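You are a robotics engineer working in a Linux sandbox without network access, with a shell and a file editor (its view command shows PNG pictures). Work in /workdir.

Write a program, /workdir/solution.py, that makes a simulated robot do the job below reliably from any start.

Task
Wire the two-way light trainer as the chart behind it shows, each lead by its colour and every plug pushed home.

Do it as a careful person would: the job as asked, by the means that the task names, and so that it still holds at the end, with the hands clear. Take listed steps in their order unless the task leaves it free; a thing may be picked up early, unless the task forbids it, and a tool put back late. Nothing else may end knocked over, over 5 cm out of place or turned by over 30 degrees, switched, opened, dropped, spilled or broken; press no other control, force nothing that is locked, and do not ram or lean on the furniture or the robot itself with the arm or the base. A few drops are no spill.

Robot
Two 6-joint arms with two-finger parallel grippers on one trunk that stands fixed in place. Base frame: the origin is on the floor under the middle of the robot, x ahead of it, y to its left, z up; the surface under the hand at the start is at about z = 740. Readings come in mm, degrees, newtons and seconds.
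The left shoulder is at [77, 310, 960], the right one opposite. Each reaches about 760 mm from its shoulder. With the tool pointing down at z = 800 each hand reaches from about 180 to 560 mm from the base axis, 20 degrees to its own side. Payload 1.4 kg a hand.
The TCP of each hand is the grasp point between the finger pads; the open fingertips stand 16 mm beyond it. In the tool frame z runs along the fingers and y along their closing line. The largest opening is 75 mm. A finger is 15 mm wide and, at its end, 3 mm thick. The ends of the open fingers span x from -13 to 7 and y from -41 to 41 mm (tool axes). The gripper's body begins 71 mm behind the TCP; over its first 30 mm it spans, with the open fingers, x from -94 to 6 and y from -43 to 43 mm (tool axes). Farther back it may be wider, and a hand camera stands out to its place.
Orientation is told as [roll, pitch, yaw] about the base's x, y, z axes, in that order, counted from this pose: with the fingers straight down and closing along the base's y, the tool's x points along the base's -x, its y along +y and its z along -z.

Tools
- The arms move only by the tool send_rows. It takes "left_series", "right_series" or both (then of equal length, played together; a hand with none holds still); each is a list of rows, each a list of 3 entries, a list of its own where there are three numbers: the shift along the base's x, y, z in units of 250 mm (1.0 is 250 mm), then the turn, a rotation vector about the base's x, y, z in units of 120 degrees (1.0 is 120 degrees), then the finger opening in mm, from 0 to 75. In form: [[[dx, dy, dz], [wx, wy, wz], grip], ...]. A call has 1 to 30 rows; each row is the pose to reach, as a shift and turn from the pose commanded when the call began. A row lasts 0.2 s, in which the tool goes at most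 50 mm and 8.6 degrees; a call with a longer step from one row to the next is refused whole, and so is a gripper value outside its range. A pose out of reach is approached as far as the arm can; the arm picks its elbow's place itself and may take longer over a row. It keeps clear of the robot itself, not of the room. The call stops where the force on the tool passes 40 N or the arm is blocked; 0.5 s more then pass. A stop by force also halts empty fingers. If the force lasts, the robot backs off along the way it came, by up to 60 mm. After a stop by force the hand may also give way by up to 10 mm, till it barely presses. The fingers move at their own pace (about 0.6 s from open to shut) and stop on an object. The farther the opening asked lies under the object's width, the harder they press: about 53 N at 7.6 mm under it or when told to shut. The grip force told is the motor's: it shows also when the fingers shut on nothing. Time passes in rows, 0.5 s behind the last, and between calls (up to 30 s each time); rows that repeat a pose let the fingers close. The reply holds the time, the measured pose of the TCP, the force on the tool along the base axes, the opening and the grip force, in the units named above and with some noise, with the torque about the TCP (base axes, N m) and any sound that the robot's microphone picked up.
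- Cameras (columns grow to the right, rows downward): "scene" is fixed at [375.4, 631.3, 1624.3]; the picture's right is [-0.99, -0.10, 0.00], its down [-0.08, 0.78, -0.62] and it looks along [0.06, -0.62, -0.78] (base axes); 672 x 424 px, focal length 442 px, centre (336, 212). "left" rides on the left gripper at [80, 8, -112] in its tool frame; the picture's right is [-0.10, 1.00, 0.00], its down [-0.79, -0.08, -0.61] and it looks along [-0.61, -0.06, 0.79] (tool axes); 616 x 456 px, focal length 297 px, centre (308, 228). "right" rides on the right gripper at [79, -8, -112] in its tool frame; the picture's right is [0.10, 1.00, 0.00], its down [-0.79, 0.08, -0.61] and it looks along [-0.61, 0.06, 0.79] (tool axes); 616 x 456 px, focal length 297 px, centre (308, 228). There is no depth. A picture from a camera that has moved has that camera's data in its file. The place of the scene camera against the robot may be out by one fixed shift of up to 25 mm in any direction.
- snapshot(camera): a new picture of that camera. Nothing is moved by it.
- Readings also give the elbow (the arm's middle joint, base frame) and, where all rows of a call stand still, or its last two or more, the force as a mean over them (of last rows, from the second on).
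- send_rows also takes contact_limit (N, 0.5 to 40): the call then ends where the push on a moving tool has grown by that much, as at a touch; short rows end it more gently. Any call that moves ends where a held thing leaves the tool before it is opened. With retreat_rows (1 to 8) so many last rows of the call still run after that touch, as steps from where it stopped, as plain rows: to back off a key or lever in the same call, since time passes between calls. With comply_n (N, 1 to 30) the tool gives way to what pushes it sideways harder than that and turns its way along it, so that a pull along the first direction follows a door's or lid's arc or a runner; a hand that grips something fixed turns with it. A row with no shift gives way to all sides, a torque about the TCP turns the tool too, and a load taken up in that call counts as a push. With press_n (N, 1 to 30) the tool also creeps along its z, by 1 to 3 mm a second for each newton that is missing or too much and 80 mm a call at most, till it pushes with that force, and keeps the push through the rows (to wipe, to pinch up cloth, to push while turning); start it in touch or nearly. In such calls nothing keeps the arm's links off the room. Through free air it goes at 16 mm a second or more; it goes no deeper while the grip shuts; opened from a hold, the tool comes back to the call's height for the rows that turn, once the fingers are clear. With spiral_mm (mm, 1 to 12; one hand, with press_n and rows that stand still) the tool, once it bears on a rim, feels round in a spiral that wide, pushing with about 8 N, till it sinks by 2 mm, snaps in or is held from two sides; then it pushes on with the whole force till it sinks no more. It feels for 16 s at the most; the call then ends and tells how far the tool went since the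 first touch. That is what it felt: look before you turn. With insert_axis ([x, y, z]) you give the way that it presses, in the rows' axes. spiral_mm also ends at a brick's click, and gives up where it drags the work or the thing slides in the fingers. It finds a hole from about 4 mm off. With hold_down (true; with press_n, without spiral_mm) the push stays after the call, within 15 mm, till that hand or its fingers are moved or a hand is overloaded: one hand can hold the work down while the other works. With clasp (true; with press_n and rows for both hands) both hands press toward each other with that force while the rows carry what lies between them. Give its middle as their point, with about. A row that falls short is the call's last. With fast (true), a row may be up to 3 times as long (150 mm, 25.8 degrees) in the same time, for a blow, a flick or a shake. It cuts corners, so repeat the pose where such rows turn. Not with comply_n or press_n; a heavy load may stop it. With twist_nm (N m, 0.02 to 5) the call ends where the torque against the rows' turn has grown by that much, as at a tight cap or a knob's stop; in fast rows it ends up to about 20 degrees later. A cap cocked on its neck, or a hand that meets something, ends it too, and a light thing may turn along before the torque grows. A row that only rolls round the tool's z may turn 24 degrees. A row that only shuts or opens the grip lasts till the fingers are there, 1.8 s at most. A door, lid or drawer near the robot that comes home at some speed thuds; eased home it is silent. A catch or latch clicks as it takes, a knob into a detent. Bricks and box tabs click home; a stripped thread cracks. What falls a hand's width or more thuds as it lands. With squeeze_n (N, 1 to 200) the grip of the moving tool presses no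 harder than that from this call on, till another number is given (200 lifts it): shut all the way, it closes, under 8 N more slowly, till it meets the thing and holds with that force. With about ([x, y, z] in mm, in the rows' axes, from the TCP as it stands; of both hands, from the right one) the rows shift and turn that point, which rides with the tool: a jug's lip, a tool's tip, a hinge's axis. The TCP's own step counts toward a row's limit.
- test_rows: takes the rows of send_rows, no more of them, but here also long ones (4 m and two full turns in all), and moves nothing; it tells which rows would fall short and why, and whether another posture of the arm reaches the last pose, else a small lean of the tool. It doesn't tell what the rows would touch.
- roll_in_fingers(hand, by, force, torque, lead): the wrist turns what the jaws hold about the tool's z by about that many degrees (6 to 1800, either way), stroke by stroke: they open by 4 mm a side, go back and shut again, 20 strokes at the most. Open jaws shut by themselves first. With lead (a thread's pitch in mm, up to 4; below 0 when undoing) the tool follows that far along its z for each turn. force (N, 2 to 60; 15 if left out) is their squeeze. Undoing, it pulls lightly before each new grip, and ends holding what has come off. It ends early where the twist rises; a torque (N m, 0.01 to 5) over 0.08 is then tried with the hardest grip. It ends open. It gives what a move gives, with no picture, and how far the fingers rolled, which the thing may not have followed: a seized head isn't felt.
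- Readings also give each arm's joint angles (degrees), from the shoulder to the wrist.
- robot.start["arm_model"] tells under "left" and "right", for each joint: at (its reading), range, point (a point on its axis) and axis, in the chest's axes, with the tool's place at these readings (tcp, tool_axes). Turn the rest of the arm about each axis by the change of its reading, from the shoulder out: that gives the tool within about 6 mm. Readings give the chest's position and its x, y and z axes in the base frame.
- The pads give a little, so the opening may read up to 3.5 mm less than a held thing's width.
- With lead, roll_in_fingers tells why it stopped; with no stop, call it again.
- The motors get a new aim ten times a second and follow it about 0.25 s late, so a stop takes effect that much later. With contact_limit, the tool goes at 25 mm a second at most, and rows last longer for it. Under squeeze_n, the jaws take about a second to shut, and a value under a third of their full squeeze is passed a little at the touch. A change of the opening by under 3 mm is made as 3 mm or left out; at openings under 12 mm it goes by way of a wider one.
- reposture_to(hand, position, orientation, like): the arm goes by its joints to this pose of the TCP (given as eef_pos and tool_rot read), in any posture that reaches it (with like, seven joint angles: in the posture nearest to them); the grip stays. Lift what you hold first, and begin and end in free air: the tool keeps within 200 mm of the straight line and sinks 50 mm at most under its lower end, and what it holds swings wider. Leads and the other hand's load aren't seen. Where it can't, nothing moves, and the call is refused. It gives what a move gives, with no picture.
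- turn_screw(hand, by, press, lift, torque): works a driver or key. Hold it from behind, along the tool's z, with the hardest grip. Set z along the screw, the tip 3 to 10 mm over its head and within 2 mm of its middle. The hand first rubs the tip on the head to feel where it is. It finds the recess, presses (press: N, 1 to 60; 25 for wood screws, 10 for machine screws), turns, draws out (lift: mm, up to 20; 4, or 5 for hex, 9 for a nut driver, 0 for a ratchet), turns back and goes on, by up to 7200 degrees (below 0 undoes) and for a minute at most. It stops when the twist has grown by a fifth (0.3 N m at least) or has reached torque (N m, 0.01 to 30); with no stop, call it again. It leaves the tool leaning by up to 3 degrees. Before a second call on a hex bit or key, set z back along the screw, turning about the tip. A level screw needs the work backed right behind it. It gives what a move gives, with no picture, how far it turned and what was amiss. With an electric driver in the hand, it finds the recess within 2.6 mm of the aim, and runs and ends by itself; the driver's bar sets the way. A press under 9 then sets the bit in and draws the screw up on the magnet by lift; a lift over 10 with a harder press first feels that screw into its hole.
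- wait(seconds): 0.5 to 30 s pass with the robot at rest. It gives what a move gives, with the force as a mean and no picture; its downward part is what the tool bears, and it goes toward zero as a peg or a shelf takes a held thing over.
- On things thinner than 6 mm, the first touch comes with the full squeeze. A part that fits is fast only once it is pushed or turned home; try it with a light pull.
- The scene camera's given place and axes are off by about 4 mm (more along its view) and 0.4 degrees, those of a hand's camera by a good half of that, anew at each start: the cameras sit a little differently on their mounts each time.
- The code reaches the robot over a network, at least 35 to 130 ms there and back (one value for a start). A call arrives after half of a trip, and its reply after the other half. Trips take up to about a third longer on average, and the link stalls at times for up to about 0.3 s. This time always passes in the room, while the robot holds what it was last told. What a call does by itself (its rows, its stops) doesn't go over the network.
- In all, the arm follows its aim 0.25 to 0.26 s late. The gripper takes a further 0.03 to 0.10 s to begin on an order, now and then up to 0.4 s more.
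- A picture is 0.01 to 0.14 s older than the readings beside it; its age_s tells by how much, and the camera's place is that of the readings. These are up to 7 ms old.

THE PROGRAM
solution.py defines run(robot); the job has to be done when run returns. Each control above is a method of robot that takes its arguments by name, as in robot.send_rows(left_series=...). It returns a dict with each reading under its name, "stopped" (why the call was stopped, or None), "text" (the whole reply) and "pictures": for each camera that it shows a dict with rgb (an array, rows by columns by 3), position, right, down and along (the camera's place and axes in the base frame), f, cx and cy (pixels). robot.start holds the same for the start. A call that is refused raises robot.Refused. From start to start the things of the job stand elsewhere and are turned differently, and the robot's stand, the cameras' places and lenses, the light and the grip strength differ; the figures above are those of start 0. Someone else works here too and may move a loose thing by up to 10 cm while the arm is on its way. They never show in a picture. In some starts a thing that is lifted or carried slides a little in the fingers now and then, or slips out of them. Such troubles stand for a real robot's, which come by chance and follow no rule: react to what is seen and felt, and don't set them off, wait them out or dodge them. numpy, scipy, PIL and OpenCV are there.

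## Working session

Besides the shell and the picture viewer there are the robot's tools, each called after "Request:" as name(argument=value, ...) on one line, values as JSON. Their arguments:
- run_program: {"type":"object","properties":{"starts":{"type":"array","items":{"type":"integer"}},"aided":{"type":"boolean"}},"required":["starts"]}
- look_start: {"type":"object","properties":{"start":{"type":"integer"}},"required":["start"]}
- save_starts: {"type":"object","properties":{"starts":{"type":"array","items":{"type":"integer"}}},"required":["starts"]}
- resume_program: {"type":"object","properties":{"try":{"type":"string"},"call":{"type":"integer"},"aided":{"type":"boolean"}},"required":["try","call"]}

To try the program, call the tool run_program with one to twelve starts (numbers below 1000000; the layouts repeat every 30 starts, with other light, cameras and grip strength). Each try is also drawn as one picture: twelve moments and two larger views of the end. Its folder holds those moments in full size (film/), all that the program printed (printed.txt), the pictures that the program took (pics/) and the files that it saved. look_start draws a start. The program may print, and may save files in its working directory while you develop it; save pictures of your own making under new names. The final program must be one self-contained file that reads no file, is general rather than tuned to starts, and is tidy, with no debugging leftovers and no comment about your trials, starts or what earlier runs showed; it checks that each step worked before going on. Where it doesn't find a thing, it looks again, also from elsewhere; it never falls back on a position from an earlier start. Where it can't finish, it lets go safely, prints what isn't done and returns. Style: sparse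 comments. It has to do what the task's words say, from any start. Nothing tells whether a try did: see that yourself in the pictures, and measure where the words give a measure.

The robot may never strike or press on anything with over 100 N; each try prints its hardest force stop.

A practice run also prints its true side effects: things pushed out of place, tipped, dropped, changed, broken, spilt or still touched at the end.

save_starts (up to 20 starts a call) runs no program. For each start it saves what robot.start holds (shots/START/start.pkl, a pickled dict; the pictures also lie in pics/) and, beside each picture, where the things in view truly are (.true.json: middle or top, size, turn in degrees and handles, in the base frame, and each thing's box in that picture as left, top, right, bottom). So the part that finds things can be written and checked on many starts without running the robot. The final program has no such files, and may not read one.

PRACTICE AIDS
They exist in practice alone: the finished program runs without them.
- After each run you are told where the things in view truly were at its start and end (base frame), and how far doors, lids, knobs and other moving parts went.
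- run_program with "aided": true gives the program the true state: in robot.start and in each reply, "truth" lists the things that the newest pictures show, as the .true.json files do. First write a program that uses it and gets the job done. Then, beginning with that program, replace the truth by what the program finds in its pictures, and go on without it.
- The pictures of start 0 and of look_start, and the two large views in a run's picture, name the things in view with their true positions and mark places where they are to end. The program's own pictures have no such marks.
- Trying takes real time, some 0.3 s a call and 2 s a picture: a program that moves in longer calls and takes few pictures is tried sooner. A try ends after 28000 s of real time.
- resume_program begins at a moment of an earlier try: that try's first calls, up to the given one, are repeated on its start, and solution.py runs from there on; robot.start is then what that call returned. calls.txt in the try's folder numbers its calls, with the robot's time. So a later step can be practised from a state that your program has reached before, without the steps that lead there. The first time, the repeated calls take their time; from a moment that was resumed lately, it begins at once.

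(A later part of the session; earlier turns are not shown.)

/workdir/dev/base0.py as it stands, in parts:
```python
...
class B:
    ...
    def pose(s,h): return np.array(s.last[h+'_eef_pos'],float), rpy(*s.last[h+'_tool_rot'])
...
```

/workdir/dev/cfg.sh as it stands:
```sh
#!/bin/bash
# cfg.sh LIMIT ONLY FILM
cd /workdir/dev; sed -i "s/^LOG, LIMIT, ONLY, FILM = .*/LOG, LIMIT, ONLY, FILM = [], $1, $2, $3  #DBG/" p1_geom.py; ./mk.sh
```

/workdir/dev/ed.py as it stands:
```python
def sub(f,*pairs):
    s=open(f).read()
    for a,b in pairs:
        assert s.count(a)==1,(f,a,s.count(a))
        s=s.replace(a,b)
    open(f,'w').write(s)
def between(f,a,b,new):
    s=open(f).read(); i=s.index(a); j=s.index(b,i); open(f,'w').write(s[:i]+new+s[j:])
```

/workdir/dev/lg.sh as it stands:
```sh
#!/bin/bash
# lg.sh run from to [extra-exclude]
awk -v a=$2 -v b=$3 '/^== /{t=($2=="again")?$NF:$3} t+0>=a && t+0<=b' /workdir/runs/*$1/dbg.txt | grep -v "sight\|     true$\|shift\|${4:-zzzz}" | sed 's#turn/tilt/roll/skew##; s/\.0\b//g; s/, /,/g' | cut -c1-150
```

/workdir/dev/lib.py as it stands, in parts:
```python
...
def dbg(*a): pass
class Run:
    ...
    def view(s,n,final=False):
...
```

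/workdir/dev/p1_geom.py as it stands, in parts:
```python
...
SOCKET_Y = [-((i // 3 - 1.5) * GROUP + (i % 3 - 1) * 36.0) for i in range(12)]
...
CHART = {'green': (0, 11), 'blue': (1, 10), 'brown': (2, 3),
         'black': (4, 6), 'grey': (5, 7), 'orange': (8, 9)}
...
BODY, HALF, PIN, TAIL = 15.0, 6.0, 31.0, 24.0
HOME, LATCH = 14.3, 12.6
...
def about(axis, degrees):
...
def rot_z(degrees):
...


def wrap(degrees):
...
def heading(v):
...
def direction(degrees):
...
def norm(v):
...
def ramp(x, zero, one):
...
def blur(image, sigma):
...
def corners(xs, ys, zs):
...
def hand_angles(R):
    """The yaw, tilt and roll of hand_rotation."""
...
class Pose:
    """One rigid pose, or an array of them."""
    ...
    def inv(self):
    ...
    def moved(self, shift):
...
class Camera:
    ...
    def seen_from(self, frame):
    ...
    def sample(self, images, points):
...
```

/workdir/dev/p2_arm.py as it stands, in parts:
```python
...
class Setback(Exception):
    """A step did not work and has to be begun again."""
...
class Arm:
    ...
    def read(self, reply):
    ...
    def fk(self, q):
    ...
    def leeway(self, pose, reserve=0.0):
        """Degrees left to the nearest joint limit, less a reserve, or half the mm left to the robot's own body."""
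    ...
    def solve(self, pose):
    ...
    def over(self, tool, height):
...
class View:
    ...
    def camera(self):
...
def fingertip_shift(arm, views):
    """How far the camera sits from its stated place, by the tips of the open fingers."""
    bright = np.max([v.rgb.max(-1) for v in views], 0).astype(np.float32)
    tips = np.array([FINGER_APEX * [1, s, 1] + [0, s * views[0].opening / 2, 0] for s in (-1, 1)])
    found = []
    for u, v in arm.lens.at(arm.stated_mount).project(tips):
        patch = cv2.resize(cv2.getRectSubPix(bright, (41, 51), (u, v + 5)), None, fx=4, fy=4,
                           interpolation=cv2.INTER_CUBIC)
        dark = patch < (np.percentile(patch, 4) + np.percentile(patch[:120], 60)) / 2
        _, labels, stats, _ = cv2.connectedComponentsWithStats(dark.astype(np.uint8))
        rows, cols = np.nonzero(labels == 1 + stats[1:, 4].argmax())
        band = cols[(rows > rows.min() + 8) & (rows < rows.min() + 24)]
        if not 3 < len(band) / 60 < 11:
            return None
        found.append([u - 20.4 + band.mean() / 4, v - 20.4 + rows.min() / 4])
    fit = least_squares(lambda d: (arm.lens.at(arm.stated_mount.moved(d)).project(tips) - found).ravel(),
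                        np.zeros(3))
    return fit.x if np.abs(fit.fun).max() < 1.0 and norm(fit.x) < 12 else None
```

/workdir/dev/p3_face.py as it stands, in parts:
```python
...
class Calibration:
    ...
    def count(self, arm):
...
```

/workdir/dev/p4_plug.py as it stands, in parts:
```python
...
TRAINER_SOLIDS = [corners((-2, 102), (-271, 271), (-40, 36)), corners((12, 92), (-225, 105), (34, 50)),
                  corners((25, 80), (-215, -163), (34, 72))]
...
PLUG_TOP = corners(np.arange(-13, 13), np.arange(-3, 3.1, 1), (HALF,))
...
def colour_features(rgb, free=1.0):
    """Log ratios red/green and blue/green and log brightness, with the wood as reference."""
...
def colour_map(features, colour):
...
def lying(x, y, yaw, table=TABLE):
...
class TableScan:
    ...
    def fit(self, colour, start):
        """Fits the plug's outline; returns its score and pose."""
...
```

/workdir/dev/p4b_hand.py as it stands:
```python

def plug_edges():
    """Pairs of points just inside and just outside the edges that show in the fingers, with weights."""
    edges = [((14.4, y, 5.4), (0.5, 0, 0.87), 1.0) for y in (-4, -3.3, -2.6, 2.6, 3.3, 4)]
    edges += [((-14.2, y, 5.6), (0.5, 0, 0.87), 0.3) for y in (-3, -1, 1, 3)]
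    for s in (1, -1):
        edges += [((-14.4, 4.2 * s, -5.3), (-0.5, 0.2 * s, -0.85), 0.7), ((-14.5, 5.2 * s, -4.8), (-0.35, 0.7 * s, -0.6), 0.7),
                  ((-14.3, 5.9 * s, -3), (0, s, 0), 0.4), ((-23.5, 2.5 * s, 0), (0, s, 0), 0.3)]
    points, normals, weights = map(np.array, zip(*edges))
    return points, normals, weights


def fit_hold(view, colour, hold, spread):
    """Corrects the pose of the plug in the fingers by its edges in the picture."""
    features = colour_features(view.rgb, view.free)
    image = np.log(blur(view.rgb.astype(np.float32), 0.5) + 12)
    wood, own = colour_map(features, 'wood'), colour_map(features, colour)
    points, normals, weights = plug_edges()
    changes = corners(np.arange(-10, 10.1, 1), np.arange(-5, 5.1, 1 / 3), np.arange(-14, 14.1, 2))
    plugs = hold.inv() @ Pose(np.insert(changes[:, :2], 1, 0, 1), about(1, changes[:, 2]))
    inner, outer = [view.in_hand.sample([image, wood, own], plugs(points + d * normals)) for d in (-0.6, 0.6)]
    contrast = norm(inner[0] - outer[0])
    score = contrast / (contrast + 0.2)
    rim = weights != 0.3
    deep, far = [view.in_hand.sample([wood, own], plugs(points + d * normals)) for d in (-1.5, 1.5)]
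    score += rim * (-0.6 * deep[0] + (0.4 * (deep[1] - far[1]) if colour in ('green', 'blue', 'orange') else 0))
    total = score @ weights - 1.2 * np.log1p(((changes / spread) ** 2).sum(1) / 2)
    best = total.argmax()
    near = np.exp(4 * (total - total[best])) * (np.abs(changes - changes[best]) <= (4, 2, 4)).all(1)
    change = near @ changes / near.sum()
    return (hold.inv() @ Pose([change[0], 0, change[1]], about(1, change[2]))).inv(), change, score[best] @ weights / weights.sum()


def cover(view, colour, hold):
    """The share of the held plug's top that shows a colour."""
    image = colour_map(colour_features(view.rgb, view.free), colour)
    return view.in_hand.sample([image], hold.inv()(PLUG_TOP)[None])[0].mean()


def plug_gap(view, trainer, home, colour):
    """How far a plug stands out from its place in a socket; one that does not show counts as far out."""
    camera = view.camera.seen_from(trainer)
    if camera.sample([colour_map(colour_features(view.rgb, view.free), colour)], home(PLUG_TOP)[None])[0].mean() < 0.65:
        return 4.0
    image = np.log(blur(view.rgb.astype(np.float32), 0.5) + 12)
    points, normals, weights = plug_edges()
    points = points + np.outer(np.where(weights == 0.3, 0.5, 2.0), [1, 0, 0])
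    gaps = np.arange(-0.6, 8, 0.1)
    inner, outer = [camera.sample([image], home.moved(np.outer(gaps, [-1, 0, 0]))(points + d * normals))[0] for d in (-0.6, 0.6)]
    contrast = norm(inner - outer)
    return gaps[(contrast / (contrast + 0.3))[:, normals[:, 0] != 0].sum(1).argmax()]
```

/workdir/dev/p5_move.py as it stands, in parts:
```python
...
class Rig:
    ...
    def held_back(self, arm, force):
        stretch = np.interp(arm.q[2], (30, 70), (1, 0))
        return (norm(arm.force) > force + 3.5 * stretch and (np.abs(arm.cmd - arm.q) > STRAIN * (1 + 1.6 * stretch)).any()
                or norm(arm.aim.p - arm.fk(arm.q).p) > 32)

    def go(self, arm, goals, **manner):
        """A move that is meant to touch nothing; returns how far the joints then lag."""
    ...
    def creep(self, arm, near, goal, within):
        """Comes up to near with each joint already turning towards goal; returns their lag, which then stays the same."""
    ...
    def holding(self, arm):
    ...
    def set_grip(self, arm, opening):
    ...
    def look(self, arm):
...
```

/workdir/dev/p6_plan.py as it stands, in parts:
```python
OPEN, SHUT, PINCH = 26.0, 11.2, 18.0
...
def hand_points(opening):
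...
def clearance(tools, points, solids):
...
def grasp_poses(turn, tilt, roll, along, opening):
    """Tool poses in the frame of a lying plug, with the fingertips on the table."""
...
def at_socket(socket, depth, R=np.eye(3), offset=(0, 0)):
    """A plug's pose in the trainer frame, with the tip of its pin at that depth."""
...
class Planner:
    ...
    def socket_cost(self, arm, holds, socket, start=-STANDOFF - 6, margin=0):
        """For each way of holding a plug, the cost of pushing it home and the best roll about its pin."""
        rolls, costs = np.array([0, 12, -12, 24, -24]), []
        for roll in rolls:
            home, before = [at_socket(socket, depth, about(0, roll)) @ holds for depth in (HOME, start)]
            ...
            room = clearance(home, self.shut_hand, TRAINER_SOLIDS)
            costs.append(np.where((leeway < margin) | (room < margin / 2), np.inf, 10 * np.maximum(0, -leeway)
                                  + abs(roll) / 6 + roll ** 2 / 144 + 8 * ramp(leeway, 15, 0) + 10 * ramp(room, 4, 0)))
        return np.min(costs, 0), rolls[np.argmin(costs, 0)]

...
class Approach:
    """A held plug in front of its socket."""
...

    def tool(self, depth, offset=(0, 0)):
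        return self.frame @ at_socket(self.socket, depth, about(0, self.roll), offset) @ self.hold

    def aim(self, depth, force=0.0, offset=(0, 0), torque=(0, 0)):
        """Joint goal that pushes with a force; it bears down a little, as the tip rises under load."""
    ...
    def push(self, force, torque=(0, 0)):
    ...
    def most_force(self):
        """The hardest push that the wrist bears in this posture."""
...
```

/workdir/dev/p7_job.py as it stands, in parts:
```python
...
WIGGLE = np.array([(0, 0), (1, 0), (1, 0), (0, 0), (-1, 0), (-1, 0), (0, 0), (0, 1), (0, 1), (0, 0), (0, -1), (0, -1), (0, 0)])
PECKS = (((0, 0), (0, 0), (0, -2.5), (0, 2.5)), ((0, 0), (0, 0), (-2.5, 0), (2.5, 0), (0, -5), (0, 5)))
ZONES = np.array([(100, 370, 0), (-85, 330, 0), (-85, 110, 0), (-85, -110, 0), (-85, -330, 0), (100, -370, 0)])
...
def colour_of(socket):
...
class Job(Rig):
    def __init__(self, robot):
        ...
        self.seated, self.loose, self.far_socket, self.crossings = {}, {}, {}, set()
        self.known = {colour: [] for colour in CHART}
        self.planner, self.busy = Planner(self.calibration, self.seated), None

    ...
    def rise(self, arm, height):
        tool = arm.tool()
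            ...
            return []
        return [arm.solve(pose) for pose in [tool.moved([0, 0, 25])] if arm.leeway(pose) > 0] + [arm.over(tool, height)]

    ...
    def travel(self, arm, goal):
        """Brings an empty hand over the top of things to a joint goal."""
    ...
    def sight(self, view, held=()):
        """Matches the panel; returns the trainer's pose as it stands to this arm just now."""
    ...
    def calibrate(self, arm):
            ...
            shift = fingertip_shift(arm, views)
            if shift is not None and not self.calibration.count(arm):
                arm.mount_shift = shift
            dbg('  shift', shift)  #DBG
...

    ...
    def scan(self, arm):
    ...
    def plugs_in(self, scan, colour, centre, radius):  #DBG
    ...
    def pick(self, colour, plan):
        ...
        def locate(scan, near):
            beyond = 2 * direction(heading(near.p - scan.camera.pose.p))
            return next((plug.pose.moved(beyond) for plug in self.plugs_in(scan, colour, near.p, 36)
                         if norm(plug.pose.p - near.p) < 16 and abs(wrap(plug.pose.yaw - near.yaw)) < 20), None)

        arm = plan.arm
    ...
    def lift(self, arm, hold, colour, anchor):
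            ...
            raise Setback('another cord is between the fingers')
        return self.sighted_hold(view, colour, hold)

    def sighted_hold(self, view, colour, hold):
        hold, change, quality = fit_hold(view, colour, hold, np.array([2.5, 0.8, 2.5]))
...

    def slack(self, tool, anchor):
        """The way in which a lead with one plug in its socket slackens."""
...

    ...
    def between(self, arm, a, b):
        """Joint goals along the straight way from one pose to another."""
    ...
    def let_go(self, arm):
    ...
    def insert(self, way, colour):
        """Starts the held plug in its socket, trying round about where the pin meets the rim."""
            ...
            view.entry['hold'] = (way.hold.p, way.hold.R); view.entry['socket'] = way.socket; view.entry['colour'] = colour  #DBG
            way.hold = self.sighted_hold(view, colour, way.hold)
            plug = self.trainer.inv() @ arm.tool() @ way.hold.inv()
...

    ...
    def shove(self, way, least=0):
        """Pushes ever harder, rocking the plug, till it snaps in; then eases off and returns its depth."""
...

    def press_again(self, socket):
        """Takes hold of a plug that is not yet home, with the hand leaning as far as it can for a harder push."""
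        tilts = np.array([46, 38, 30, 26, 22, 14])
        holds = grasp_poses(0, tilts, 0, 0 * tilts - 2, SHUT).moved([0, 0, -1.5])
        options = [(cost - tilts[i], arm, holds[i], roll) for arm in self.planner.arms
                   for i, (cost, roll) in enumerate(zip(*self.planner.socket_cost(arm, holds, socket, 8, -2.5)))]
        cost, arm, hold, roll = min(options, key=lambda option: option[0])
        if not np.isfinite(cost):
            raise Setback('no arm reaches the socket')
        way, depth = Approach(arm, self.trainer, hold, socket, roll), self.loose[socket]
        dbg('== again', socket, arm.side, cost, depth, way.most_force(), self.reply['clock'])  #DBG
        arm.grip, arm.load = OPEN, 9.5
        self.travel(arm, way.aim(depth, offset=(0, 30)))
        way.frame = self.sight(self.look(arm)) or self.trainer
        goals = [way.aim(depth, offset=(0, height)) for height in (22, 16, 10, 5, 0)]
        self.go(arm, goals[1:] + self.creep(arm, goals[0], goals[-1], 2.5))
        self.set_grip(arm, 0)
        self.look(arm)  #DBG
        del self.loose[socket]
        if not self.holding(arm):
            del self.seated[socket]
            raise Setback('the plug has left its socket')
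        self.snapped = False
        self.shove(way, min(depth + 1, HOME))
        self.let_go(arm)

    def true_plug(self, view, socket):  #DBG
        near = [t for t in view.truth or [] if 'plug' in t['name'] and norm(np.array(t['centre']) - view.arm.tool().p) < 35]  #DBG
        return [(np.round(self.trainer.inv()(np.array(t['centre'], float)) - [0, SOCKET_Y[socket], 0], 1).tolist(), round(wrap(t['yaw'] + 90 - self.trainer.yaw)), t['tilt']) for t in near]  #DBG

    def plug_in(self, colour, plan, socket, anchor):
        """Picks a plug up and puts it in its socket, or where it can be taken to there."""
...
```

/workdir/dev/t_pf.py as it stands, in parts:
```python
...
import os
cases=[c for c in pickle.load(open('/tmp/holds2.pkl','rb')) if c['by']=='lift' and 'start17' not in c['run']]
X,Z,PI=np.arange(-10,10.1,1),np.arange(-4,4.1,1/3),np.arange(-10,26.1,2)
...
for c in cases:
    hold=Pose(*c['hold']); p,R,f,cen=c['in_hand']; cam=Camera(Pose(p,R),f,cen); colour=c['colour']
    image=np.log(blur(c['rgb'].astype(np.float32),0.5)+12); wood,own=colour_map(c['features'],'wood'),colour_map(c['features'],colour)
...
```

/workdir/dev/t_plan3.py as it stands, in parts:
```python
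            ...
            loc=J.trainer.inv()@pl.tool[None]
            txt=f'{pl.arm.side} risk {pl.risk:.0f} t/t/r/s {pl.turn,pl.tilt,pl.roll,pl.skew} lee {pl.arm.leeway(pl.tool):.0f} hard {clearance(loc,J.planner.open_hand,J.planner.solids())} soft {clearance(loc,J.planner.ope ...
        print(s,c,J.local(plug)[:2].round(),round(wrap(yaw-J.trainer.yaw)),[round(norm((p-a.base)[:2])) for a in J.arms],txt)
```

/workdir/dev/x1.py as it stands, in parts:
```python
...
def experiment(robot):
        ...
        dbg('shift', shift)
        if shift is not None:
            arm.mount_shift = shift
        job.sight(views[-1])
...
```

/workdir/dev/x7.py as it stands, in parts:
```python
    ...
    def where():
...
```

View /workdir/dev/t.png

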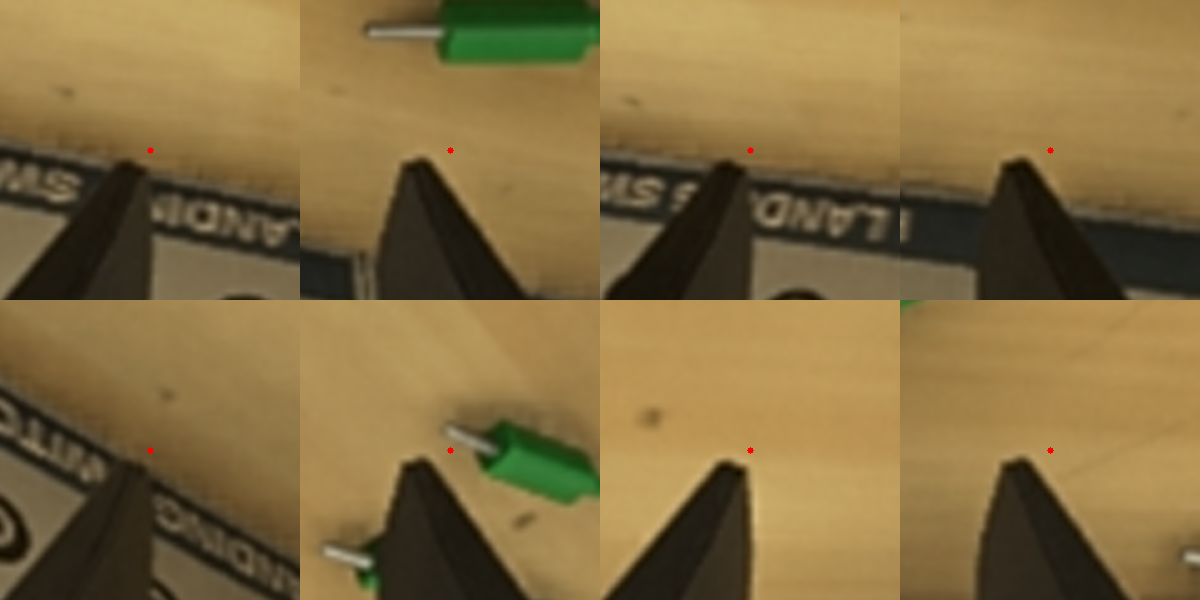

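```bash
cd /workdir/dev && sed -n '/^class Calibration/,$p' p3_face.py; grep -h "calibrated" /workdir/runs/029*/dbg.txt | cut -c12-60 | paste - - 
```

```text
class Calibration:
    """Fits the trainer's place and the arms' errors to sightings of the panel and touches of the table."""
    SPREAD = np.array([1.0, 0.7, 0.7, 2.5, 2.5, 2.5, 0.3, 0.3, 0.3, 0.3, 0.3])
    AHEAD = np.array([0.0, 0.0, 180.0])

    def __init__(self, arms):
        self.arms, self.records = arms, []
        self.place = np.array([0.0, 0.0, TABLE + SOCKET_HEIGHT, 0.0])

    @property
    def trainer(self):
        return Pose(self.place[:3], rot_z(self.place[3]))

    def count(self, arm):
        return sum(owner is arm for owner, _ in self.records)

    def add_sighting(self, view, seen, covariance):
        arm, q, G = view.arm, view.q, np.diag([1.0] * 3 + [np.degrees(1)] * 3)
        G[:3, 3:] = np.cross(np.eye(3), seen.R @ self.AHEAD).T
        spread = 9 * G @ covariance @ G.T + np.diag([0.8 ** 2] * 3 + [0.25 ** 2] * 3)
        whiten = np.linalg.cholesky(np.linalg.inv(spread)).T

        def misfit(place, errors):
            camera = Pose(place[:3], rot_z(place[3])).inv() @ arm.tool(q, errors) @ arm.mount(errors)
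            return whiten @ np.r_[seen(self.AHEAD) - camera(self.AHEAD), rotvec(seen.R @ camera.R.T)]

        self.add(arm, misfit)

    def add_touch(self, arm):
        q, tips = arm.q, fingertips(arm.opening)
        self.add(arm, lambda place, errors: arm.tool(q, errors)(tips)[:, 2:].min(0) - TABLE)

    def add(self, arm, misfit):
        self.records.append((arm, misfit))
        x = np.concatenate([self.place] + [arm.errors for arm in self.arms])
        spread = np.r_[1e3, 1e3, 1.5, 1e2, self.SPREAD, self.SPREAD]
        mean = np.r_[self.place[:2], TABLE + SOCKET_HEIGHT, self.place[3], np.zeros(22)]
        rows = []
        for arm, misfit in self.records[:12] + self.records[12:][-28:]:
            index = np.r_[:4, np.arange(11) + 4 + 11 * self.arms.index(arm)]
            r = misfit(x[:4], x[index[4:]])
            J = np.zeros((len(r), len(x)))
            for i, y in zip(index, x[index] + 0.05 * np.eye(15)):
                J[:, i] = (misfit(y[:4], y[4:]) - r) / 0.05
            rows.append((r, J))
        step = np.zeros(len(x))
        for i in range(5):
            A, b = np.diag(spread ** -2.0), (mean - x) / spread ** 2
            for r, J in rows:
                weight = 1 / (1 + norm(r + J @ step) ** 2 / (4 + 2 * len(r))) if i else 1.0
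                A, b = A + weight * J.T @ J, b - weight * J.T @ r
            step = np.linalg.solve(A, b)
        x = x + step
        self.place = x[:4]
        for i, arm in enumerate(self.arms):
            arm.errors = x[4 + 11 * i:15 + 11 * i]
left [472.1, -69.3, 779.9, -0.4] [-0.0, -0.2, 0.3	right [477.4, -63.8, 779.9, 0.6] [0.5, -0.3, 0.4,
right [381.1, -412.9, 780.0, -44.7] [0.0, -0.3, 0	left [525.8, -126.4, 780.1, -1.0] [-0.0, -0.2, 0.
right [520.9, -131.2, 779.9, -1.4] [-1.6, -0.1, 0	left [460.8, -74.9, 780.1, -0.9] [0.0, -0.3, 0.9,
right [467.5, -66.7, 780.2, 0.0] [-1.3, -0.1, 0.5	left [466.6, -118.9, 780.1, -0.3] [-0.0, -0.1, 0.
right [465.4, -120.2, 780.1, -0.1] [-0.9, -0.1, 0	left [465.1, 29.7, 779.8, -0.4] [0.0, -0.2, 0.5, 
right [466.9, 31.9, 779.5, 0.3] [0.7, -0.2, 0.3, 	left [506.2, -122.2, 780.2, -0.6] [-0.0, -0.1, 0.
right [507.1, -122.0, 780.0, -0.0] [-0.1, -0.1, 0	left [451.6, -76.2, 780.3, -0.9] [-0.0, 0.1, 1.0,
right [477.8, -50.0, 780.2, 3.5] [3.9, -0.3, 0.0,	left [479.3, 28.9, 780.0, -0.6] [-0.0, -0.3, 0.1,
right [477.8, 27.5, 779.7, -0.5] [-1.2, -0.0, 0.4	left [462.3, 119.2, 780.4, -1.2] [0.0, -0.2, 0.7,
right [470.7, 138.0, 780.3, 1.4] [0.9, -0.5, 0.5,	left [538.3, -123.3, 779.8, -0.0] [-0.0, -0.1, -0
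right [516.4, -145.5, 780.0, -2.7] [-2.6, -0.2, 0	left [464.6, -119.0, 780.2, -0.4] [-0.0, -0.0, 0.
right [470.7, -114.2, 779.9, 0.6] [0.5, -0.2, 0.3	
```

```bash
cd /workdir/dev && cat > t_yerr.py <<'E'
from lib import *
import re
num=lambda l:[float(x) for x in re.findall(r'-?\d+\.?\d*',l)]
rows=[]
for d in sorted(glob.glob('/workdir/runs/%s'%sys.argv[1])):
    if not os.path.isdir(d) or 'start17' in d or not os.path.exists(d+'/log.pkl'): continue
    r=Run(d.split('/')[-1]); L=open(d+'/dbg.txt').read().splitlines()
    ys=[]
    for e in r.snaps.values():
        T=Pose(e['place'][:3],rot_z(e['place'][3]))
        for s,c in e['seated'].items():
            ys+=[t['centre'][1]-SOCKET_Y[s] for t in e['truth'] or [] if t['name']==c+' plug' and t['centre'][2]==780 and t['centre'][0]%50==13 and abs(T.inv()(np.array(t['centre'],float))[1]-SOCKET_Y[s])<25]
    if not ys: continue
    y0=np.mean([y for y in ys if abs(y-np.median(ys))<1.5])
    ins=[e for n,e in sorted(r.snaps.items()) if e['by']=='insert']; k=0; first=False
    for i,l in enumerate(L):
        if l.startswith(' plan'): first=True
        if l.startswith('  seen'):
            e=ins[k]; k+=1; col,s=e['colour'],e['socket']; est=num(l)[:3]
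            ts=[t for t in e['truth'] or [] if t['name']==col+' plug' and abs(t['centre'][1]-y0-SOCKET_Y[s])<15 and 760<t['centre'][2]<805]
            j=next((j for j in range(i+1,len(L)) if L[j].startswith('   tried')),None)
            if j is None or not ts or not first: continue
            first=False
            ok=next((x for x in L[j+1:] if x.startswith(('   push','    crept','   met','   hold','  SET','  set'))),'').startswith('   push')
            t=ts[0]; yaw=(t['yaw']+180)%180-90
            cr=num(next(x for x in L[j::-1] if x.startswith('    crept')))
            rows.append((e['side']=='left',ok,est[1]-(t['centre'][1]-y0-SOCKET_Y[s]+23*np.sin(np.radians(yaw))),est[2]-(t['centre'][2]-780+23*np.sin(np.radians(t.get('tilt',90)-90))),yaw,s,cr[0],cr[2],cr[3]))
a=np.array(rows,float); np.set_printoptions(precision=2)
for side in (1,0):
    b=a[a[:,0]==side]; print('left' if side else 'right',len(b),b[:,1].mean(),'y',np.percentile(b[:,2],[5,25,50,75,95]),'z',np.percentile(b[:,3],[5,25,50,75,95]),'yaw',np.percentile(b[:,4],[5,25,50,75,95]))
print('by socket',[(s,int((a[:,5]==s).sum()),round(a[a[:,5]==s,1].mean(),2)) for s in range(12)])
for name,v in (('y',a[:,2]-a[:,7]),('z',a[:,3]-a[:,8])):
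    edges=[-9,-2,-1,0,1,2,3,9]; print(name,[(lo,int(((v>=lo)&(v<hi)).sum()),round(a[(v>=lo)&(v<hi),1].mean(),2)) for lo,hi in zip(edges,edges[1:])])
E
python3 t_yerr.py '02[459]*' 2>&1 | sed 's/np.float64//g'
```

```text
left 127 0.84251968503937 y [-2.89 -0.2   0.2   0.65  6.09] z [-1.5  -0.65 -0.1   0.4   1.5 ] yaw [-13.3   0.    0.    0.    6.6]
right 175 0.7714285714285715 y [-22.    -1.1   -0.6   -0.2    2.93] z [-1.5  -0.5   0.2   0.7   1.85] yaw [-5.2  0.   0.   0.  69.6]
by socket [(0, 7, (0.57)), (1, 28, (0.82)), (2, 29, (0.9)), (3, 31, (0.84)), (4, 31, (0.77)), (5, 27, (0.89)), (6, 29, (0.86)), (7, 25, (0.88)), (8, 32, (0.72)), (9, 29, (0.79)), (10, 31, (0.61)), (11, 3, (1.0))]
y [(-9, 13, (0.62)), (-2, 37, (0.84)), (-1, 107, (0.74)), (0, 72, (0.86)), (1, 26, (0.73)), (2, 4, (1.0)), (3, 4, (1.0))]
z [(-9, 20, (0.85)), (-2, 36, (0.92)), (-1, 102, (0.86)), (0, 90, (0.76)), (1, 39, (0.85)), (2, 6, (0.17)), (3, 8, (0.12))]
```

```bash
cd /workdir/dev && python3 - <<'E'
from ed import sub
sub('p7_job.py',("""            if shift is not None and not self.calibration.count(arm):
""","""            if shift is not None:
"""),("PECKS = (((0, 0), (0, 0), (0, -2.5), (0, 2.5)), ((0, 0), (0, 0), (-2.5, 0), (2.5, 0), (0, -5), (0, 5)))",
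"PECKS = (((0, 0.8), (0, 0.8), (0, 3.5), (0, -2)), ((0, 0.8), (0, 0.8), (0, 6), (-2.5, 1), (2.5, 1), (0, -4.5)))"))
sub('p2_arm.py',("    return fit.x if np.abs","    return fit.x + [0, 0.4 * arm.sign, 0] if np.abs"))
E
sed -i "s/and 'start17' not in c\['run'\]\]/and 'start17' not in c['run'] and ('shift None' not in open('\/workdir\/runs\/'+c['run']+'\/dbg.txt').read() or c['true']-c['pitch']<-6)]/; s/cam=Camera(Pose(p,R),f,cen); colour/cam=Camera(Pose(p+[0,0.4*np.sign(p[1]),0],R),f,cen); colour/" t_pf.py; python3 t_pf.py; python3 t_pf2.py
```

```text
old | normal: >4deg 2 >8 0 tip>2.5 34 >4 10 of 226 | tilted >5deg 11 tip>2.5 9 >4 7 of 15
0.3 0.8 (1, 1, 1, 1, 1) | normal: >4deg 6 >8 4 tip>2.5 34 >4 13 of 226 | tilted >5deg 2 tip>2.5 8 >4 5 of 15
0.3 0.8 (1, 2, 1, 1, 1) | normal: >4deg 6 >8 5 tip>2.5 35 >4 12 of 226 | tilted >5deg 1 tip>2.5 8 >4 5 of 15
0.3 1.2 (1, 1, 1, 1, 1) | normal: >4deg 4 >8 3 tip>2.5 31 >4 11 of 226 | tilted >5deg 2 tip>2.5 9 >4 5 of 15
0.3 1.2 (1, 2, 1, 1, 1) | normal: >4deg 5 >8 4 tip>2.5 35 >4 11 of 226 | tilted >5deg 1 tip>2.5 9 >4 5 of 15
0.5 0.8 (1, 1, 1, 1, 1) | normal: >4deg 2 >8 1 tip>2.5 34 >4 12 of 226 | tilted >5deg 3 tip>2.5 8 >4 6 of 15
0.5 0.8 (1, 2, 1, 1, 1) | normal: >4deg 2 >8 2 tip>2.5 35 >4 11 of 226 | tilted >5deg 4 tip>2.5 8 >4 6 of 15
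0.5 1.2 (1, 1, 1, 1, 1) | normal: >4deg 2 >8 1 tip>2.5 29 >4 10 of 226 | tilted >5deg 4 tip>2.5 9 >4 6 of 15
0.5 1.2 (1, 2, 1, 1, 1) | normal: >4deg 1 >8 1 tip>2.5 35 >4 9 of 226 | tilted >5deg 3 tip>2.5 9 >4 5 of 15
0.8 0.8 (1, 1, 1, 1, 1) | normal: >4deg 4 >8 1 tip>2.5 34 >4 13 of 226 | tilted >5deg 6 tip>2.5 9 >4 6 of 15
0.8 0.8 (1, 2, 1, 1, 1) | normal: >4deg 4 >8 2 tip>2.5 34 >4 13 of 226 | tilted >5deg 6 tip>2.5 9 >4 6 of 15
0.8 1.2 (1, 1, 1, 1, 1) | normal: >4deg 4 >8 1 tip>2.5 32 >4 9 of 226 | tilted >5deg 6 tip>2.5 10 >4 7 of 15
0.8 1.2 (1, 2, 1, 1, 1) | normal: >4deg 5 >8 2 tip>2.5 31 >4 9 of 226 | tilted >5deg 6 tip>2.5 10 >4 6 of 15
```

```bash
cd /workdir/dev && python3 - <<'E'
from ed import sub, between
between('p4b_hand.py','def plug_edges():','def cover(','''def plug_edges():
    """Points on the edges that show in the fingers, with their normals, weights and whether they are on the outline."""
    edges = [((14.4, y, 5.4), (0.5, 0, 0.87), 1.0, True) for y in (-4, -3.3, -2.6, 2.6, 3.3, 4)]
    edges += [((-14.2, y, 5.6), (0.5, 0, 0.87), 0.6, False) for y in (-3, -1, 1, 3)]
    for s in (1, -1):
        edges += [((-14.4, 4.2 * s, -5.3), (-0.5, 0.2 * s, -0.85), 0.7, True),
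                  ((-14.5, 5.2 * s, -4.8), (-0.35, 0.7 * s, -0.6), 0.7, True),
                  ((-14.3, 5.9 * s, -3), (0, s, 0), 0.4, True), ((-23.5, 2.5 * s, 0), (0, s, 0), 0.3, False)]
    return map(np.array, zip(*edges))


def fit_hold(view, colour, hold):
    """Corrects the pose of the plug in the fingers by its edges in the picture."""
    features = colour_features(view.rgb, view.free)
    image = np.log(blur(view.rgb.astype(np.float32), 0.5) + 12)
    wood, own = colour_map(features, 'wood'), colour_map(features, colour)
    points, normals, weights, outline = plug_edges()
    changes = corners(np.arange(-10, 10.1, 1), np.arange(-4, 4.1, 1 / 3), np.arange(-12, 26.1, 2))
    pitch = changes[:, 2]
    doubt = 1.2 * np.log1p(norm(changes[:, :2] / [3.5, 1.6]) ** 2) + np.where(pitch < 0, 1, 0.5) * np.log1p((pitch / 3.5) ** 2)
    # A plug that lay nose down was higher, and nearer than it seemed.
    slope = np.sin(np.radians(np.maximum(pitch, 0)))
    changes = changes + np.outer(np.maximum(BODY * slope, PIN * slope - 4), [-1.5, 1, 0])
    plugs = hold.inv() @ Pose(np.insert(changes[:, :2], 1, 0, 1), about(1, pitch))
    inner, outer = [view.in_hand.sample([image], plugs(points + d * normals))[0] for d in (-0.6, 0.6)]
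    contrast = norm(inner - outer)
    score = contrast / (contrast + 0.2)
    deep, far = [view.in_hand.sample([wood, own], plugs(points + d * normals)) for d in (-1.5, 1.5)]
    score += outline * (-0.6 * deep[0] + (0.4 * (deep[1] - far[1]) if colour in ('green', 'blue', 'orange') else 0))
    total = score @ weights - doubt
    best = total.argmax()
    near = np.exp(4 * (total - total[best])) * (np.abs(changes - changes[best]) <= (4, 2, 4)).all(1)
    x, z, pitch = near @ changes / near.sum()
    dbg('   hold', np.array([x, z, pitch]), int(100 * score[best] @ weights / weights.sum()))  #DBG
    return (hold.inv() @ Pose([x, 0, z], about(1, pitch))).inv()


''')
sub('p4b_hand.py',("""    points, normals, weights = plug_edges()
    points = points + np.outer(np.where(weights == 0.3, 0.5, 2.0), [1, 0, 0])""","""    points, normals, _, outline = plug_edges()
    points = points + np.outer(np.where(outline, 2.0, 0.5), [1, 0, 0])"""))
between('p7_job.py','    def sighted_hold(','    def slack(','')
sub('p7_job.py',("return self.sighted_hold(view, colour, hold)","return fit_hold(view, colour, hold)"),("self.sighted_hold(view, colour, way.hold)","fit_hold(view, colour, way.hold)"),
("""            beyond = 2 * direction(heading(near.p - scan.camera.pose.p))
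            return next((plug.pose.moved(beyond) for plug in self.plugs_in(scan, colour, near.p, 36)
                         if norm(plug.pose.p - near.p) < 16 and abs(wrap(plug.pose.yaw - near.yaw)) < 20), None)
""","""            for plug in self.plugs_in(scan, colour, near.p, 36):
                x, y, _ = plug.pose.p + 2 * direction(heading(near.p - scan.camera.pose.p))
                turn = wrap(plug.pose.yaw - near.yaw)
                if norm(plug.pose.p - near.p) < 17 and abs(turn) < 48:
                    # A plug that is propped up by its cord seems to turn with the view.
                    return lying(x, y, near.yaw + (turn if abs(turn) < 20 else turn / 2.5))
            return None
"""))
sub('p5_move.py',("arm.fk(arm.q).p) > 32)","arm.fk(arm.q).p) > 32 + 25 * stretch)"))
E
./lg.sh 029_start17 100 200 "crept\|scan" | head -50; ./lg.sh 029_start17 1295 1450 "crept\|scan\|met \|gap " | head -60
```

```text
== blue 108.3 [1]
 plan blue 10 right 32 7 0 [-31.2,-70.5] -22  0 42 0 0 False
    relieved [-1.1,2,8.2] 0.7
  touch [-0.5,-1.1,0.2] gap -0.5 F [-1.1,2,8.2]
  grip 11.2
  lifted 20 10.8 stray [0,0]
   hold [0.2,0.3,-0.6] 100
  rest 23.8 [-56,-144,-60]
    relieved [0,-0.5,3] 0.8
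== blue 139.8 [1]
 plan blue 10 right 15.3 5.9 0 [-62.5,-142.3] -60.2  0 16 0 0 True
    relieved [0.1,0.3,3] 0.6
  touch [0.9,0.2,0.8] gap 0.2 F [0.1,0.3,3]
  grip 10.8
  lifted 23 10.8 stray [0,0]
   hold [0.4,0,0.7] 113
   hold [-0.1,0,0.2] 113
  seen [-13.8,-2,1.6] [([-30.7,1.1,1.9],0,91)]
   met (0,0) [7.2,-0.6,-1.4] F [-4.2,1.4,1.1]
   tried [16.1,0.6,-0.2] F [-10.3,0.7,-1.2]
   push 17 [17.7,1.4,0.1] F [-19.3,0.3,0.2] 0.3 False
   push 22 [19.2,2,0.4] F [-25.1,0.6,3.9] 0.5 False
   push 22.6 [19.3,2,0.6] F [-22.6,-0.5,2.4] 0.5 False
   eased [12.3,-1,-1] F [0.4,-0.1,0.8]
== again 10 right -20.9 10.3 25.7 189.6
  !! short an: row 2 (row 2: the arm would meet the robot's body; short by 8 mm and 0 degrees) ['attempt','press_again','go','drive']
  SETBACK the plug has left its socket
== grey 199.4 [1]
 plan grey 5 right 9.6 9.6 0 [-36.7,315.7] -55  0 25 8 10 True
  !! lag [0.3,2.6,-4.1,2.7,0.5,0.3] q [19.2,70.3,37.4,70.9,116.7,112.2] F [-4.5,-1.6,0]
  touch [2.2,-3.8,0.7] gap 0.7 F [1.6,1.2,8]
  grip 11.2
  lifted 31 10.8 stray [0,0,0]
   hold [-2.5,-0.3,0.7] 69
  landing 7.8 [-78,-93] -64.6
   hold [0,0,0.3] 76
  seen [-19,1.2,3.1] [([-34.8,4.1,3.6],0,90)]
   met (0,0) [7.6,-0.9,-0.5] F [-4,-1.8,0.7]
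   tried [15.3,-0.9,0.4] F [-13,-0.1,1.6]
   push 17 [16.5,-0.8,1] F [-17.5,-1,0.8] 0.3 False
   push 22 [18,-0.6,1.7] F [-23.6,-0.6,0.4] 0.5 False
   push 27 [18.8,-0.8,1.8] F [-29,0.7,3.3] 0.5 False
   eased [10.5,1.3,-0.1] F [1.2,-0.5,-3.6]
== orange 1299.3 [0,1,2,3,4,5,7,8,11]
 plan orange 9 right 32.4 23.1 0 [-97,-241.3] -50.4  0 16 -8 -20 True
    relieved [0.7,1.8,5.1] 0.5
  grip 11.2
  lifted 165 11.2 stray [0,0]
   hold [-1.7,-0.2,0.8] 116
  rest 27.9 [-56,-306,-60]
    relieved [0.4,0.4,8] 0.8
== orange 1328.1 [0,1,2,3,4,5,7,8,11]
 plan orange 9 right 13.7 4.4 0 [-56.3,-301.9] -58  0 16 0 0 True
    relieved [0.6,-0.9,6.6] 0.6
  grip 10.8
  lifted 168 10.8 stray [0,0]
   hold [0.1,0,0.6] 115
   hold [-0.1,0,0.4] 114
  seen [-16.7,-4.5,-0.8] [([-34,-1.1,0.1],0,92)]
   tried [6.3,-0,-1.4] F [-12.3,0.6,5.3]
   tried [2.9,1,0] F [-12.2,-1.1,5.2]
   tried [2.1,2.6,-5.7] F [-8.6,-1.1,-4.3]
   tried [12.2,0.7,1.7] F [-11.7,-0.3,1.2]
   push 17 [13.8,-0.5,1.7] F [-21.5,0.9,5.3] 0.3 False
  !! 1395.9 stopped in row 9 (right hand): the arm was blocked (hand on something outside); the comman None
   push 22 [6.9,-1,0.8] F [-0.9,0.5,-2.3] 0.5 False
   eased [8.6,-1.4,0.6] F [-2.3,-0.7,4.3]
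== again 9 right 2.2 9 22.1 1400.9
   push 17 [10.7,0.9,2.3] F [-21.4,0,6.5] 0.3 False
  !! 1415.1 stopped in row 8 (right hand): the arm was blocked (hand on something outside); the comman None
   push 22 [4.5,0.7,1.7] F [-0.2,-0.6,-3.6] 0.5 False
   eased [6.6,0.4,1.3] F [-1.6,-0.4,5.3]
== again 9 right 2.3 7.5 22.1 1430.1
   push 17 [9.3,1.3,0.7] F [-20.6,-0.6,5.3] 0.3 False
  !! 1445 stopped in row 8 (right hand): the arm was blocked (hand on something outside); the comman None
   push 22 [2.2,-0.9,0.3] F [-0.5,0.6,-1.2] 0.5 False
   eased [4.5,-0.3,-0] F [-0.5,-1.5,2.2]
== black 1449.9 [0,1,2,3,4,5,7,8,9,11]
 tug 114.5 right [-158.4,60] [-98.5,126.9] [-168.1,-64.8] -110
    relieved [0.4,0.8,7.6] 1.2
  grip 1.6
  SETBACK the fingers are empty
```

```bash
cd /workdir/dev && cat > t_17b.py <<'E'
from lib import *
r=Run('029_start17'); n=max(r.snaps); v=r.view(n); arm=v.arm; T=v.trainer
hand=hand_points(SHUT)
for s in (8,9,10):
    print('socket',s)
    for tilt in (10,16,22,30,38,46):
        row=[]
        for roll in (-48,-36,-24,-12,0,12,24,36,48):
            hold=grasp_poses(0,np.array([tilt]),0,np.array([-8.]),SHUT)
            home,before,first=[at_socket(s,d,about(0,roll))@hold for d in (HOME,6,-20)]
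            lee=min(arm.leeway(T@home,5)[0],arm.leeway(T@before,3)[0]); room=clearance(home,hand,TRAINER_SOLIDS)[0]
            way=Approach(arm,T,hold[0],s,roll)
            try: f=way.most_force()
            except Setback: f=0
            row.append(f'{lee:4.0f}/{arm.leeway(T@first,3)[0]:3.0f}/{min(room,15):2.0f}/{f:2.0f}')
        print(tilt,' '.join(row))
E
python3 t_17b.py
```

```text
socket 8
10    8/ 11/-14/30   17/ 20/-10/27   26/ 17/-7/24   18/  9/-1/23   11/  7/-1/22    5/  5/-1/22    1/  1/-8/23   -3/ -5/-19/25    3/ -6/-15/29
16    5/  8/-11/30   15/ 17/-6/28   21/ 11/-3/25   14/  5/ 3/23    7/  2/ 4/23    0/  0/ 3/23   -4/ -4/-3/24   -9/-10/-19/26   -4/-13/-19/29
22    3/  5/-8/30   13/ 12/-0/29   16/  6/-0/26    9/  0/ 6/24    3/ -4/ 9/23   -3/ -5/ 6/23   -9/ -9/-0/25  -14/-14/-9/27  -10/-20/-9/30
30   -1/  2/-6/30    9/  5/ 7/30    9/ -0/ 8/28    4/ -5/12/26   -1/-10/15/25   -6/-14/12/25  -11/-17/ 8/26  -15/-21/ 7/29  -18/-27/-6/30
38   -4/ -2/ 9/30    7/ -2/14/30    3/ -6/15/30   -1/-10/15/28   -4/-13/15/27   -8/-17/15/27  -11/-20/15/ 0  -14/-23/14/30  -16/-25/ 9/30
46   -6/ -6/15/30    1/ -8/15/30   -4/-11/15/30   -9/-13/15/ 0  -12/-17/15/ 0  -14/-19/15/ 0  -14/-20/15/ 0  -13/-21/15/ 0  -13/-22/15/ 0
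socket 9
10    6/  9/-14/29   14/  5/-10/26    7/  4/-7/23    7/  7/-1/22    7/  7/-1/22    5/  5/-6/22   10/  1/-8/24   16/  7/-13/26    9/ 12/-14/30
16    4/  5/-11/30    8/ -1/-6/26    2/ -0/-3/24    2/  2/ 3/23    2/  2/ 4/22    0/  0/ 1/23    4/ -4/-5/24   10/  1/-6/27    7/  6/-11/30
22    2/ -2/-8/30    2/ -7/-0/27   -4/ -6/-0/25   -4/ -4/ 6/23   -4/ -4/ 9/23   -5/ -5/ 6/23   -1/ -9/-0/25    4/ -5/-0/28    4/ -0/-8/30
30   -1/-10/-6/30   -5/-14/ 7/29  -10/-13/ 8/27  -12/-12/12/25  -12/-12/15/24  -12/-14/12/25   -7/-16/ 8/27   -3/-12/ 7/30    0/ -9/-2/30
38   -9/-18/ 9/30  -12/-21/14/30  -16/-22/15/29  -19/-21/15/27  -20/-21/15/27  -16/-23/15/27  -13/-22/15/29  -10/-19/14/30   -8/-17/ 9/30
46  -16/-25/15/30  -18/-27/15/ 0  -20/-30/15/ 0  -23/-30/15/ 0  -22/-31/15/ 0  -20/-29/15/ 0  -18/-27/15/ 0  -16/-25/15/ 0  -15/-24/15/30
socket 10
10    5/ -1/-14/29    2/ -0/-10/25    4/  4/-7/23    7/  7/-1/22    7/  7/-1/22   15/  6/-1/23   23/ 13/-7/24   20/ 20/-10/27   10/ 13/-14/30
16    1/ -8/-11/29   -5/ -5/-6/26   -0/ -0/-3/24    2/  2/ 3/23    3/  2/ 4/22   11/  1/ 3/23   17/  8/-3/25   17/ 14/-6/28    8/ 10/-11/30
22   -5/-15/-8/30   -9/ -9/-0/27   -6/ -6/-0/25   -4/ -4/ 6/23   -0/ -4/ 9/23    6/ -3/ 6/24   12/  3/-0/26   15/  8/-0/29    5/  8/-8/30
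30  -14/-20/-6/30  -16/-16/ 7/29  -13/-13/ 8/26   -9/-12/12/25   -4/-12/15/25    1/ -8/12/26    6/ -4/ 8/28   10/  1/ 7/30    2/  4/-2/30
38  -21/-26/ 9/30  -18/-23/14/30  -15/-22/15/29  -11/-20/15/27   -7/-16/15/27   -3/-13/15/28   -0/ -9/15/30    3/ -6/14/30   -1/ -4/ 9/30
46  -18/-27/15/ 0  -16/-25/15/ 0  -14/-23/15/ 0  -14/-21/15/ 0  -12/-18/15/ 0   -9/-16/15/ 0   -5/-14/15/30   -3/-12/15/30   -3/-11/15/30
```

```bash
cd /workdir/dev && python3 - <<'E'
from ed import sub, between
between('p7_job.py','    def press_again(','    def true_plug(','''    def press_again(self, socket):
        """Takes hold of a plug that is not yet home, with the hand leaning as far as it can for a harder push."""
        tilts, alongs = np.transpose([(46, -2), (38, -3), (30, -5), (26, -7), (22, -9), (16, -11)])
        holds = grasp_poses(0, tilts, 0, alongs, SHUT).moved([0, 0, -1.5])
        options = sorted(((cost - tilts[i], arm, holds[i], roll) for arm in self.planner.arms
                          for i, (cost, roll) in enumerate(zip(*self.planner.socket_cost(arm, holds, socket, 8, -2)))
                          if np.isfinite(cost)), key=lambda option: option[0])[:3]
        if not options:
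            raise Setback('no arm reaches the socket')
        cost, arm, hold, roll = options[self.pushes[socket] % len(options)]
        self.pushes[socket] += 1
        way, depth = Approach(arm, self.trainer, hold, socket, roll), self.loose[socket]
        dbg('== again', socket, arm.side, cost, hand_angles(hold.R)[1], roll, depth, way.most_force(), self.reply['clock'])  #DBG
        arm.grip, arm.load = OPEN, 9.5
        self.travel(arm, way.aim(depth, offset=way.above(30)))
        view = self.look(arm)
        way.frame = self.sight(view) or self.trainer
        goals = [way.aim(depth, offset=way.above(height)) for height in (22, 16, 10, 5, 0)]
        self.go(arm, goals[1:] + self.creep(arm, goals[0], goals[-1], 2.5))
        self.set_grip(arm, 0)
        self.look(arm)  #DBG
        if not self.holding(arm):
            if shown(view, way.frame, at_socket(socket, depth), colour_of(socket)) < 0.5:
                del self.seated[socket], self.loose[socket]
            raise Setback('the plug was not gripped')
        del self.loose[socket]
        self.snapped = False
        self.shove(way, min(depth + 1, HOME))
        self.let_go(arm)

''')
sub('p7_job.py',("        self.known = {colour: [] for colour in CHART}\n","        self.known, self.pushes = {colour: [] for colour in CHART}, collections.Counter()\n"),
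("        return [arm.solve(pose) for pose in [tool.moved([0, 0, 25])] if","        clear = tool.moved(25 * ([0, 0, 1] - tool.R[:, 1] * tool.R[2, 1]))\n        return [arm.solve(pose) for pose in [clear] if"))
sub('p7_job.py',("        return [arm.solve(pose) for pose in [clear] if arm.leeway(pose) > 0] + [arm.over(tool, height)]","        return ([arm.solve(clear)] if arm.leeway(clear) > 0 else []) + [arm.over(clear, height)]"))
sub('p4b_hand.py',('''def plug_gap(view, trainer, home, colour):
    """How far a plug stands out from its place in a socket; one that does not show counts as far out."""
    camera = view.camera.seen_from(trainer)
    if camera.sample([colour_map(colour_features(view.rgb, view.free), colour)], home(PLUG_TOP)[None])[0].mean() < 0.65:
        return 4.0
''','''def shown(view, trainer, plug, colour):
    """The share of a seated plug's top that shows its colour."""
    image = colour_map(colour_features(view.rgb, view.free), colour)
    return view.camera.seen_from(trainer).sample([image], plug(PLUG_TOP)[None])[0].mean()


def plug_gap(view, trainer, home, colour):
    """How far a plug stands out from its place in a socket; one that does not show counts as far out."""
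    if shown(view, trainer, home, colour) < 0.65:
        return 4.0
    camera = view.camera.seen_from(trainer)
'''))
sub('p6_plan.py',("np.array([0, 12, -12, 24, -24]), []","np.array([0, 12, -12, 24, -24, 35, -35]), []"),("10 * ramp(room, 4, 0)","12 * ramp(room, 7, 0)"),
("    def tool(self, depth, offset=(0, 0)):","    def above(self, height):\n        return height * about(0, self.roll)[1:, 2]\n\n    def tool(self, depth, offset=(0, 0)):"))
E
grep -n "again" summ.py; cat > t_shown.py <<'E'
from lib import *
out=[]
for d in sorted(glob.glob('/workdir/runs/02[59]*')):
    if not os.path.isdir(d): continue
    r=Run(d.split('/')[-1]); socks=[int(l.split()[2]) for l in open(d+'/dbg.txt') if l.startswith('== again')]
    ns=[n for n,e in sorted(r.snaps.items()) if e['by']=='press_again' and e['opening']>20]
    if len(ns)!=len(socks): continue
    for n,s in zip(ns,socks):
        v=r.view(n); p,R,m,sh=v.entry['sight']; frame=v.camera.pose@Pose(p,R).inv()
        empty=[t for t in range(12) if t not in v.entry['seated'] and abs(t-s)==1]
        out.append((round(float(shown(v,frame,at_socket(s,11),colour_of(s))),2),colour_of(s),[round(float(shown(v,frame,at_socket(t,11),colour_of(s))),2) for t in empty]))
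print(sorted(o[:2] for o in out)[:14],len(out)); print(sorted(((x,o[1]) for o in out for x in o[2]),reverse=True)[:14])
E
python3 t_shown.py
```

```text
8:        if l.startswith('== again'): out+=f' again{w[2]}'
[(0.77, 'orange'), (0.82, 'brown'), (0.83, 'orange'), (0.88, 'grey'), (0.92, 'brown'), (0.94, 'orange'), (0.94, 'orange'), (0.96, 'black'), (0.96, 'grey'), (0.97, 'brown'), (0.97, 'orange'), (0.98, 'grey'), (0.98, 'grey'), (0.99, 'black')] 114
[(0.67, 'black'), (0.65, 'black'), (0.63, 'black'), (0.59, 'black'), (0.59, 'black'), (0.57, 'grey'), (0.57, 'black'), (0.56, 'grey'), (0.55, 'grey'), (0.55, 'grey'), (0.55, 'grey'), (0.51, 'black'), (0.51, 'black'), (0.5, 'grey')]
```

```bash
cd /workdir/dev && python3 - <<'E'
from ed import sub, between
sub('p4b_hand.py',('''def shown(view, trainer, plug, colour):
    """The share of a seated plug's top that shows its colour."""''','''def shows(view, trainer, plug, colour):
    """Whether a plug is seen at a pose in the trainer frame."""'''),("plug(PLUG_TOP)[None])[0].mean()\n","plug(PLUG_TOP)[None])[0].mean() > 0.7\n"),("if shown(view, trainer, home, colour) < 0.65:","if not shows(view, trainer, home, colour):"))
sub('p7_job.py',("if shown(view, way.frame, at_socket(socket, depth), colour_of(socket)) < 0.5:","if self.pushes[socket] > 3 or not shows(view, way.frame, at_socket(socket, depth), colour_of(socket)):"))
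E
./cfg.sh 2200 "()" False; mkdir -p old/b30 && cp p[1-9]*_*.py old/b30/; python3 -m pyflakes ../solution.py 2>&1 | head; cat summ.py | head -40
```

```text
1913 ../solution.py
python3.13: No module named pyflakes
import re,glob,sys
SH={'the plug has left its socket':'LEFT','the hand does not come into line':'LINE','no arm reaches the socket':'NOARM','a pose is out of reach':'REACH','the lead is not where it was':'NOTTHERE','the fingers are empty':'EMPTY','the fingers stand on something':'STAND','a lead is caught':'CAUGHT','the hand is held back':'HELD','the pin does not find the socket':'NOPIN','the grip is not clean':'UNCLEAN','another cord is between the fingers':'STRAY','no plug within reach was found':'LOST','the plug has not gone in':'NOTIN','there is more than the cord between the fingers':'FAT'}
for f in sorted(glob.glob('/workdir/runs/%s*/dbg.txt'%sys.argv[1]),key=lambda f:int(f.split('start')[1].split('/')[0])):
    if len(sys.argv)>2 and f.split('start')[1].split('/')[0] not in sys.argv[2:]: continue
    out=''; last=None; k=0; done=False
    for l in open(f):
        w=l.split()
        if l.startswith('== again'): out+=f' again{w[2]}'
        elif l.startswith('== '): out+=(f' |{w[1][:3].replace('gre','grn' if w[1]=='green' else 'gry')}' if w[1]!=last else '')+f' {float(w[2]):.0f}'; last=w[1]
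        elif l.startswith(' plan'): out+=f's{w[2]}{w[3][0]}'
        elif l.startswith(' tug'): out+='t'
        elif l.startswith('  grip') and float(w[1])<6.5 and float(w[1])>1.2: out+='T'
        elif l.startswith('  rest'): out+='R'
        elif l.startswith('   met'): out+='.'
        elif l.startswith('   push'):
            if not done: k+=1; done=w[-1]=='True'
        elif l.startswith('   eased'): out+=f'p{k}'+('*' if done else '?'); k=0; done=False
        elif l.startswith('  gap') and float(w[2])>0.75: out+=f' g{w[1]}={w[2]}'
        elif l.startswith('  SETBACK'): m=l[10:].strip(); out+='!'+SH.get(m,m[:25])
        elif l.startswith('  !! short'): out+='~'
        elif l.startswith('END'): out+=' '+l.strip().split('MB')[0]
    print(f.split('/')[-2][4:]+':',out)
```

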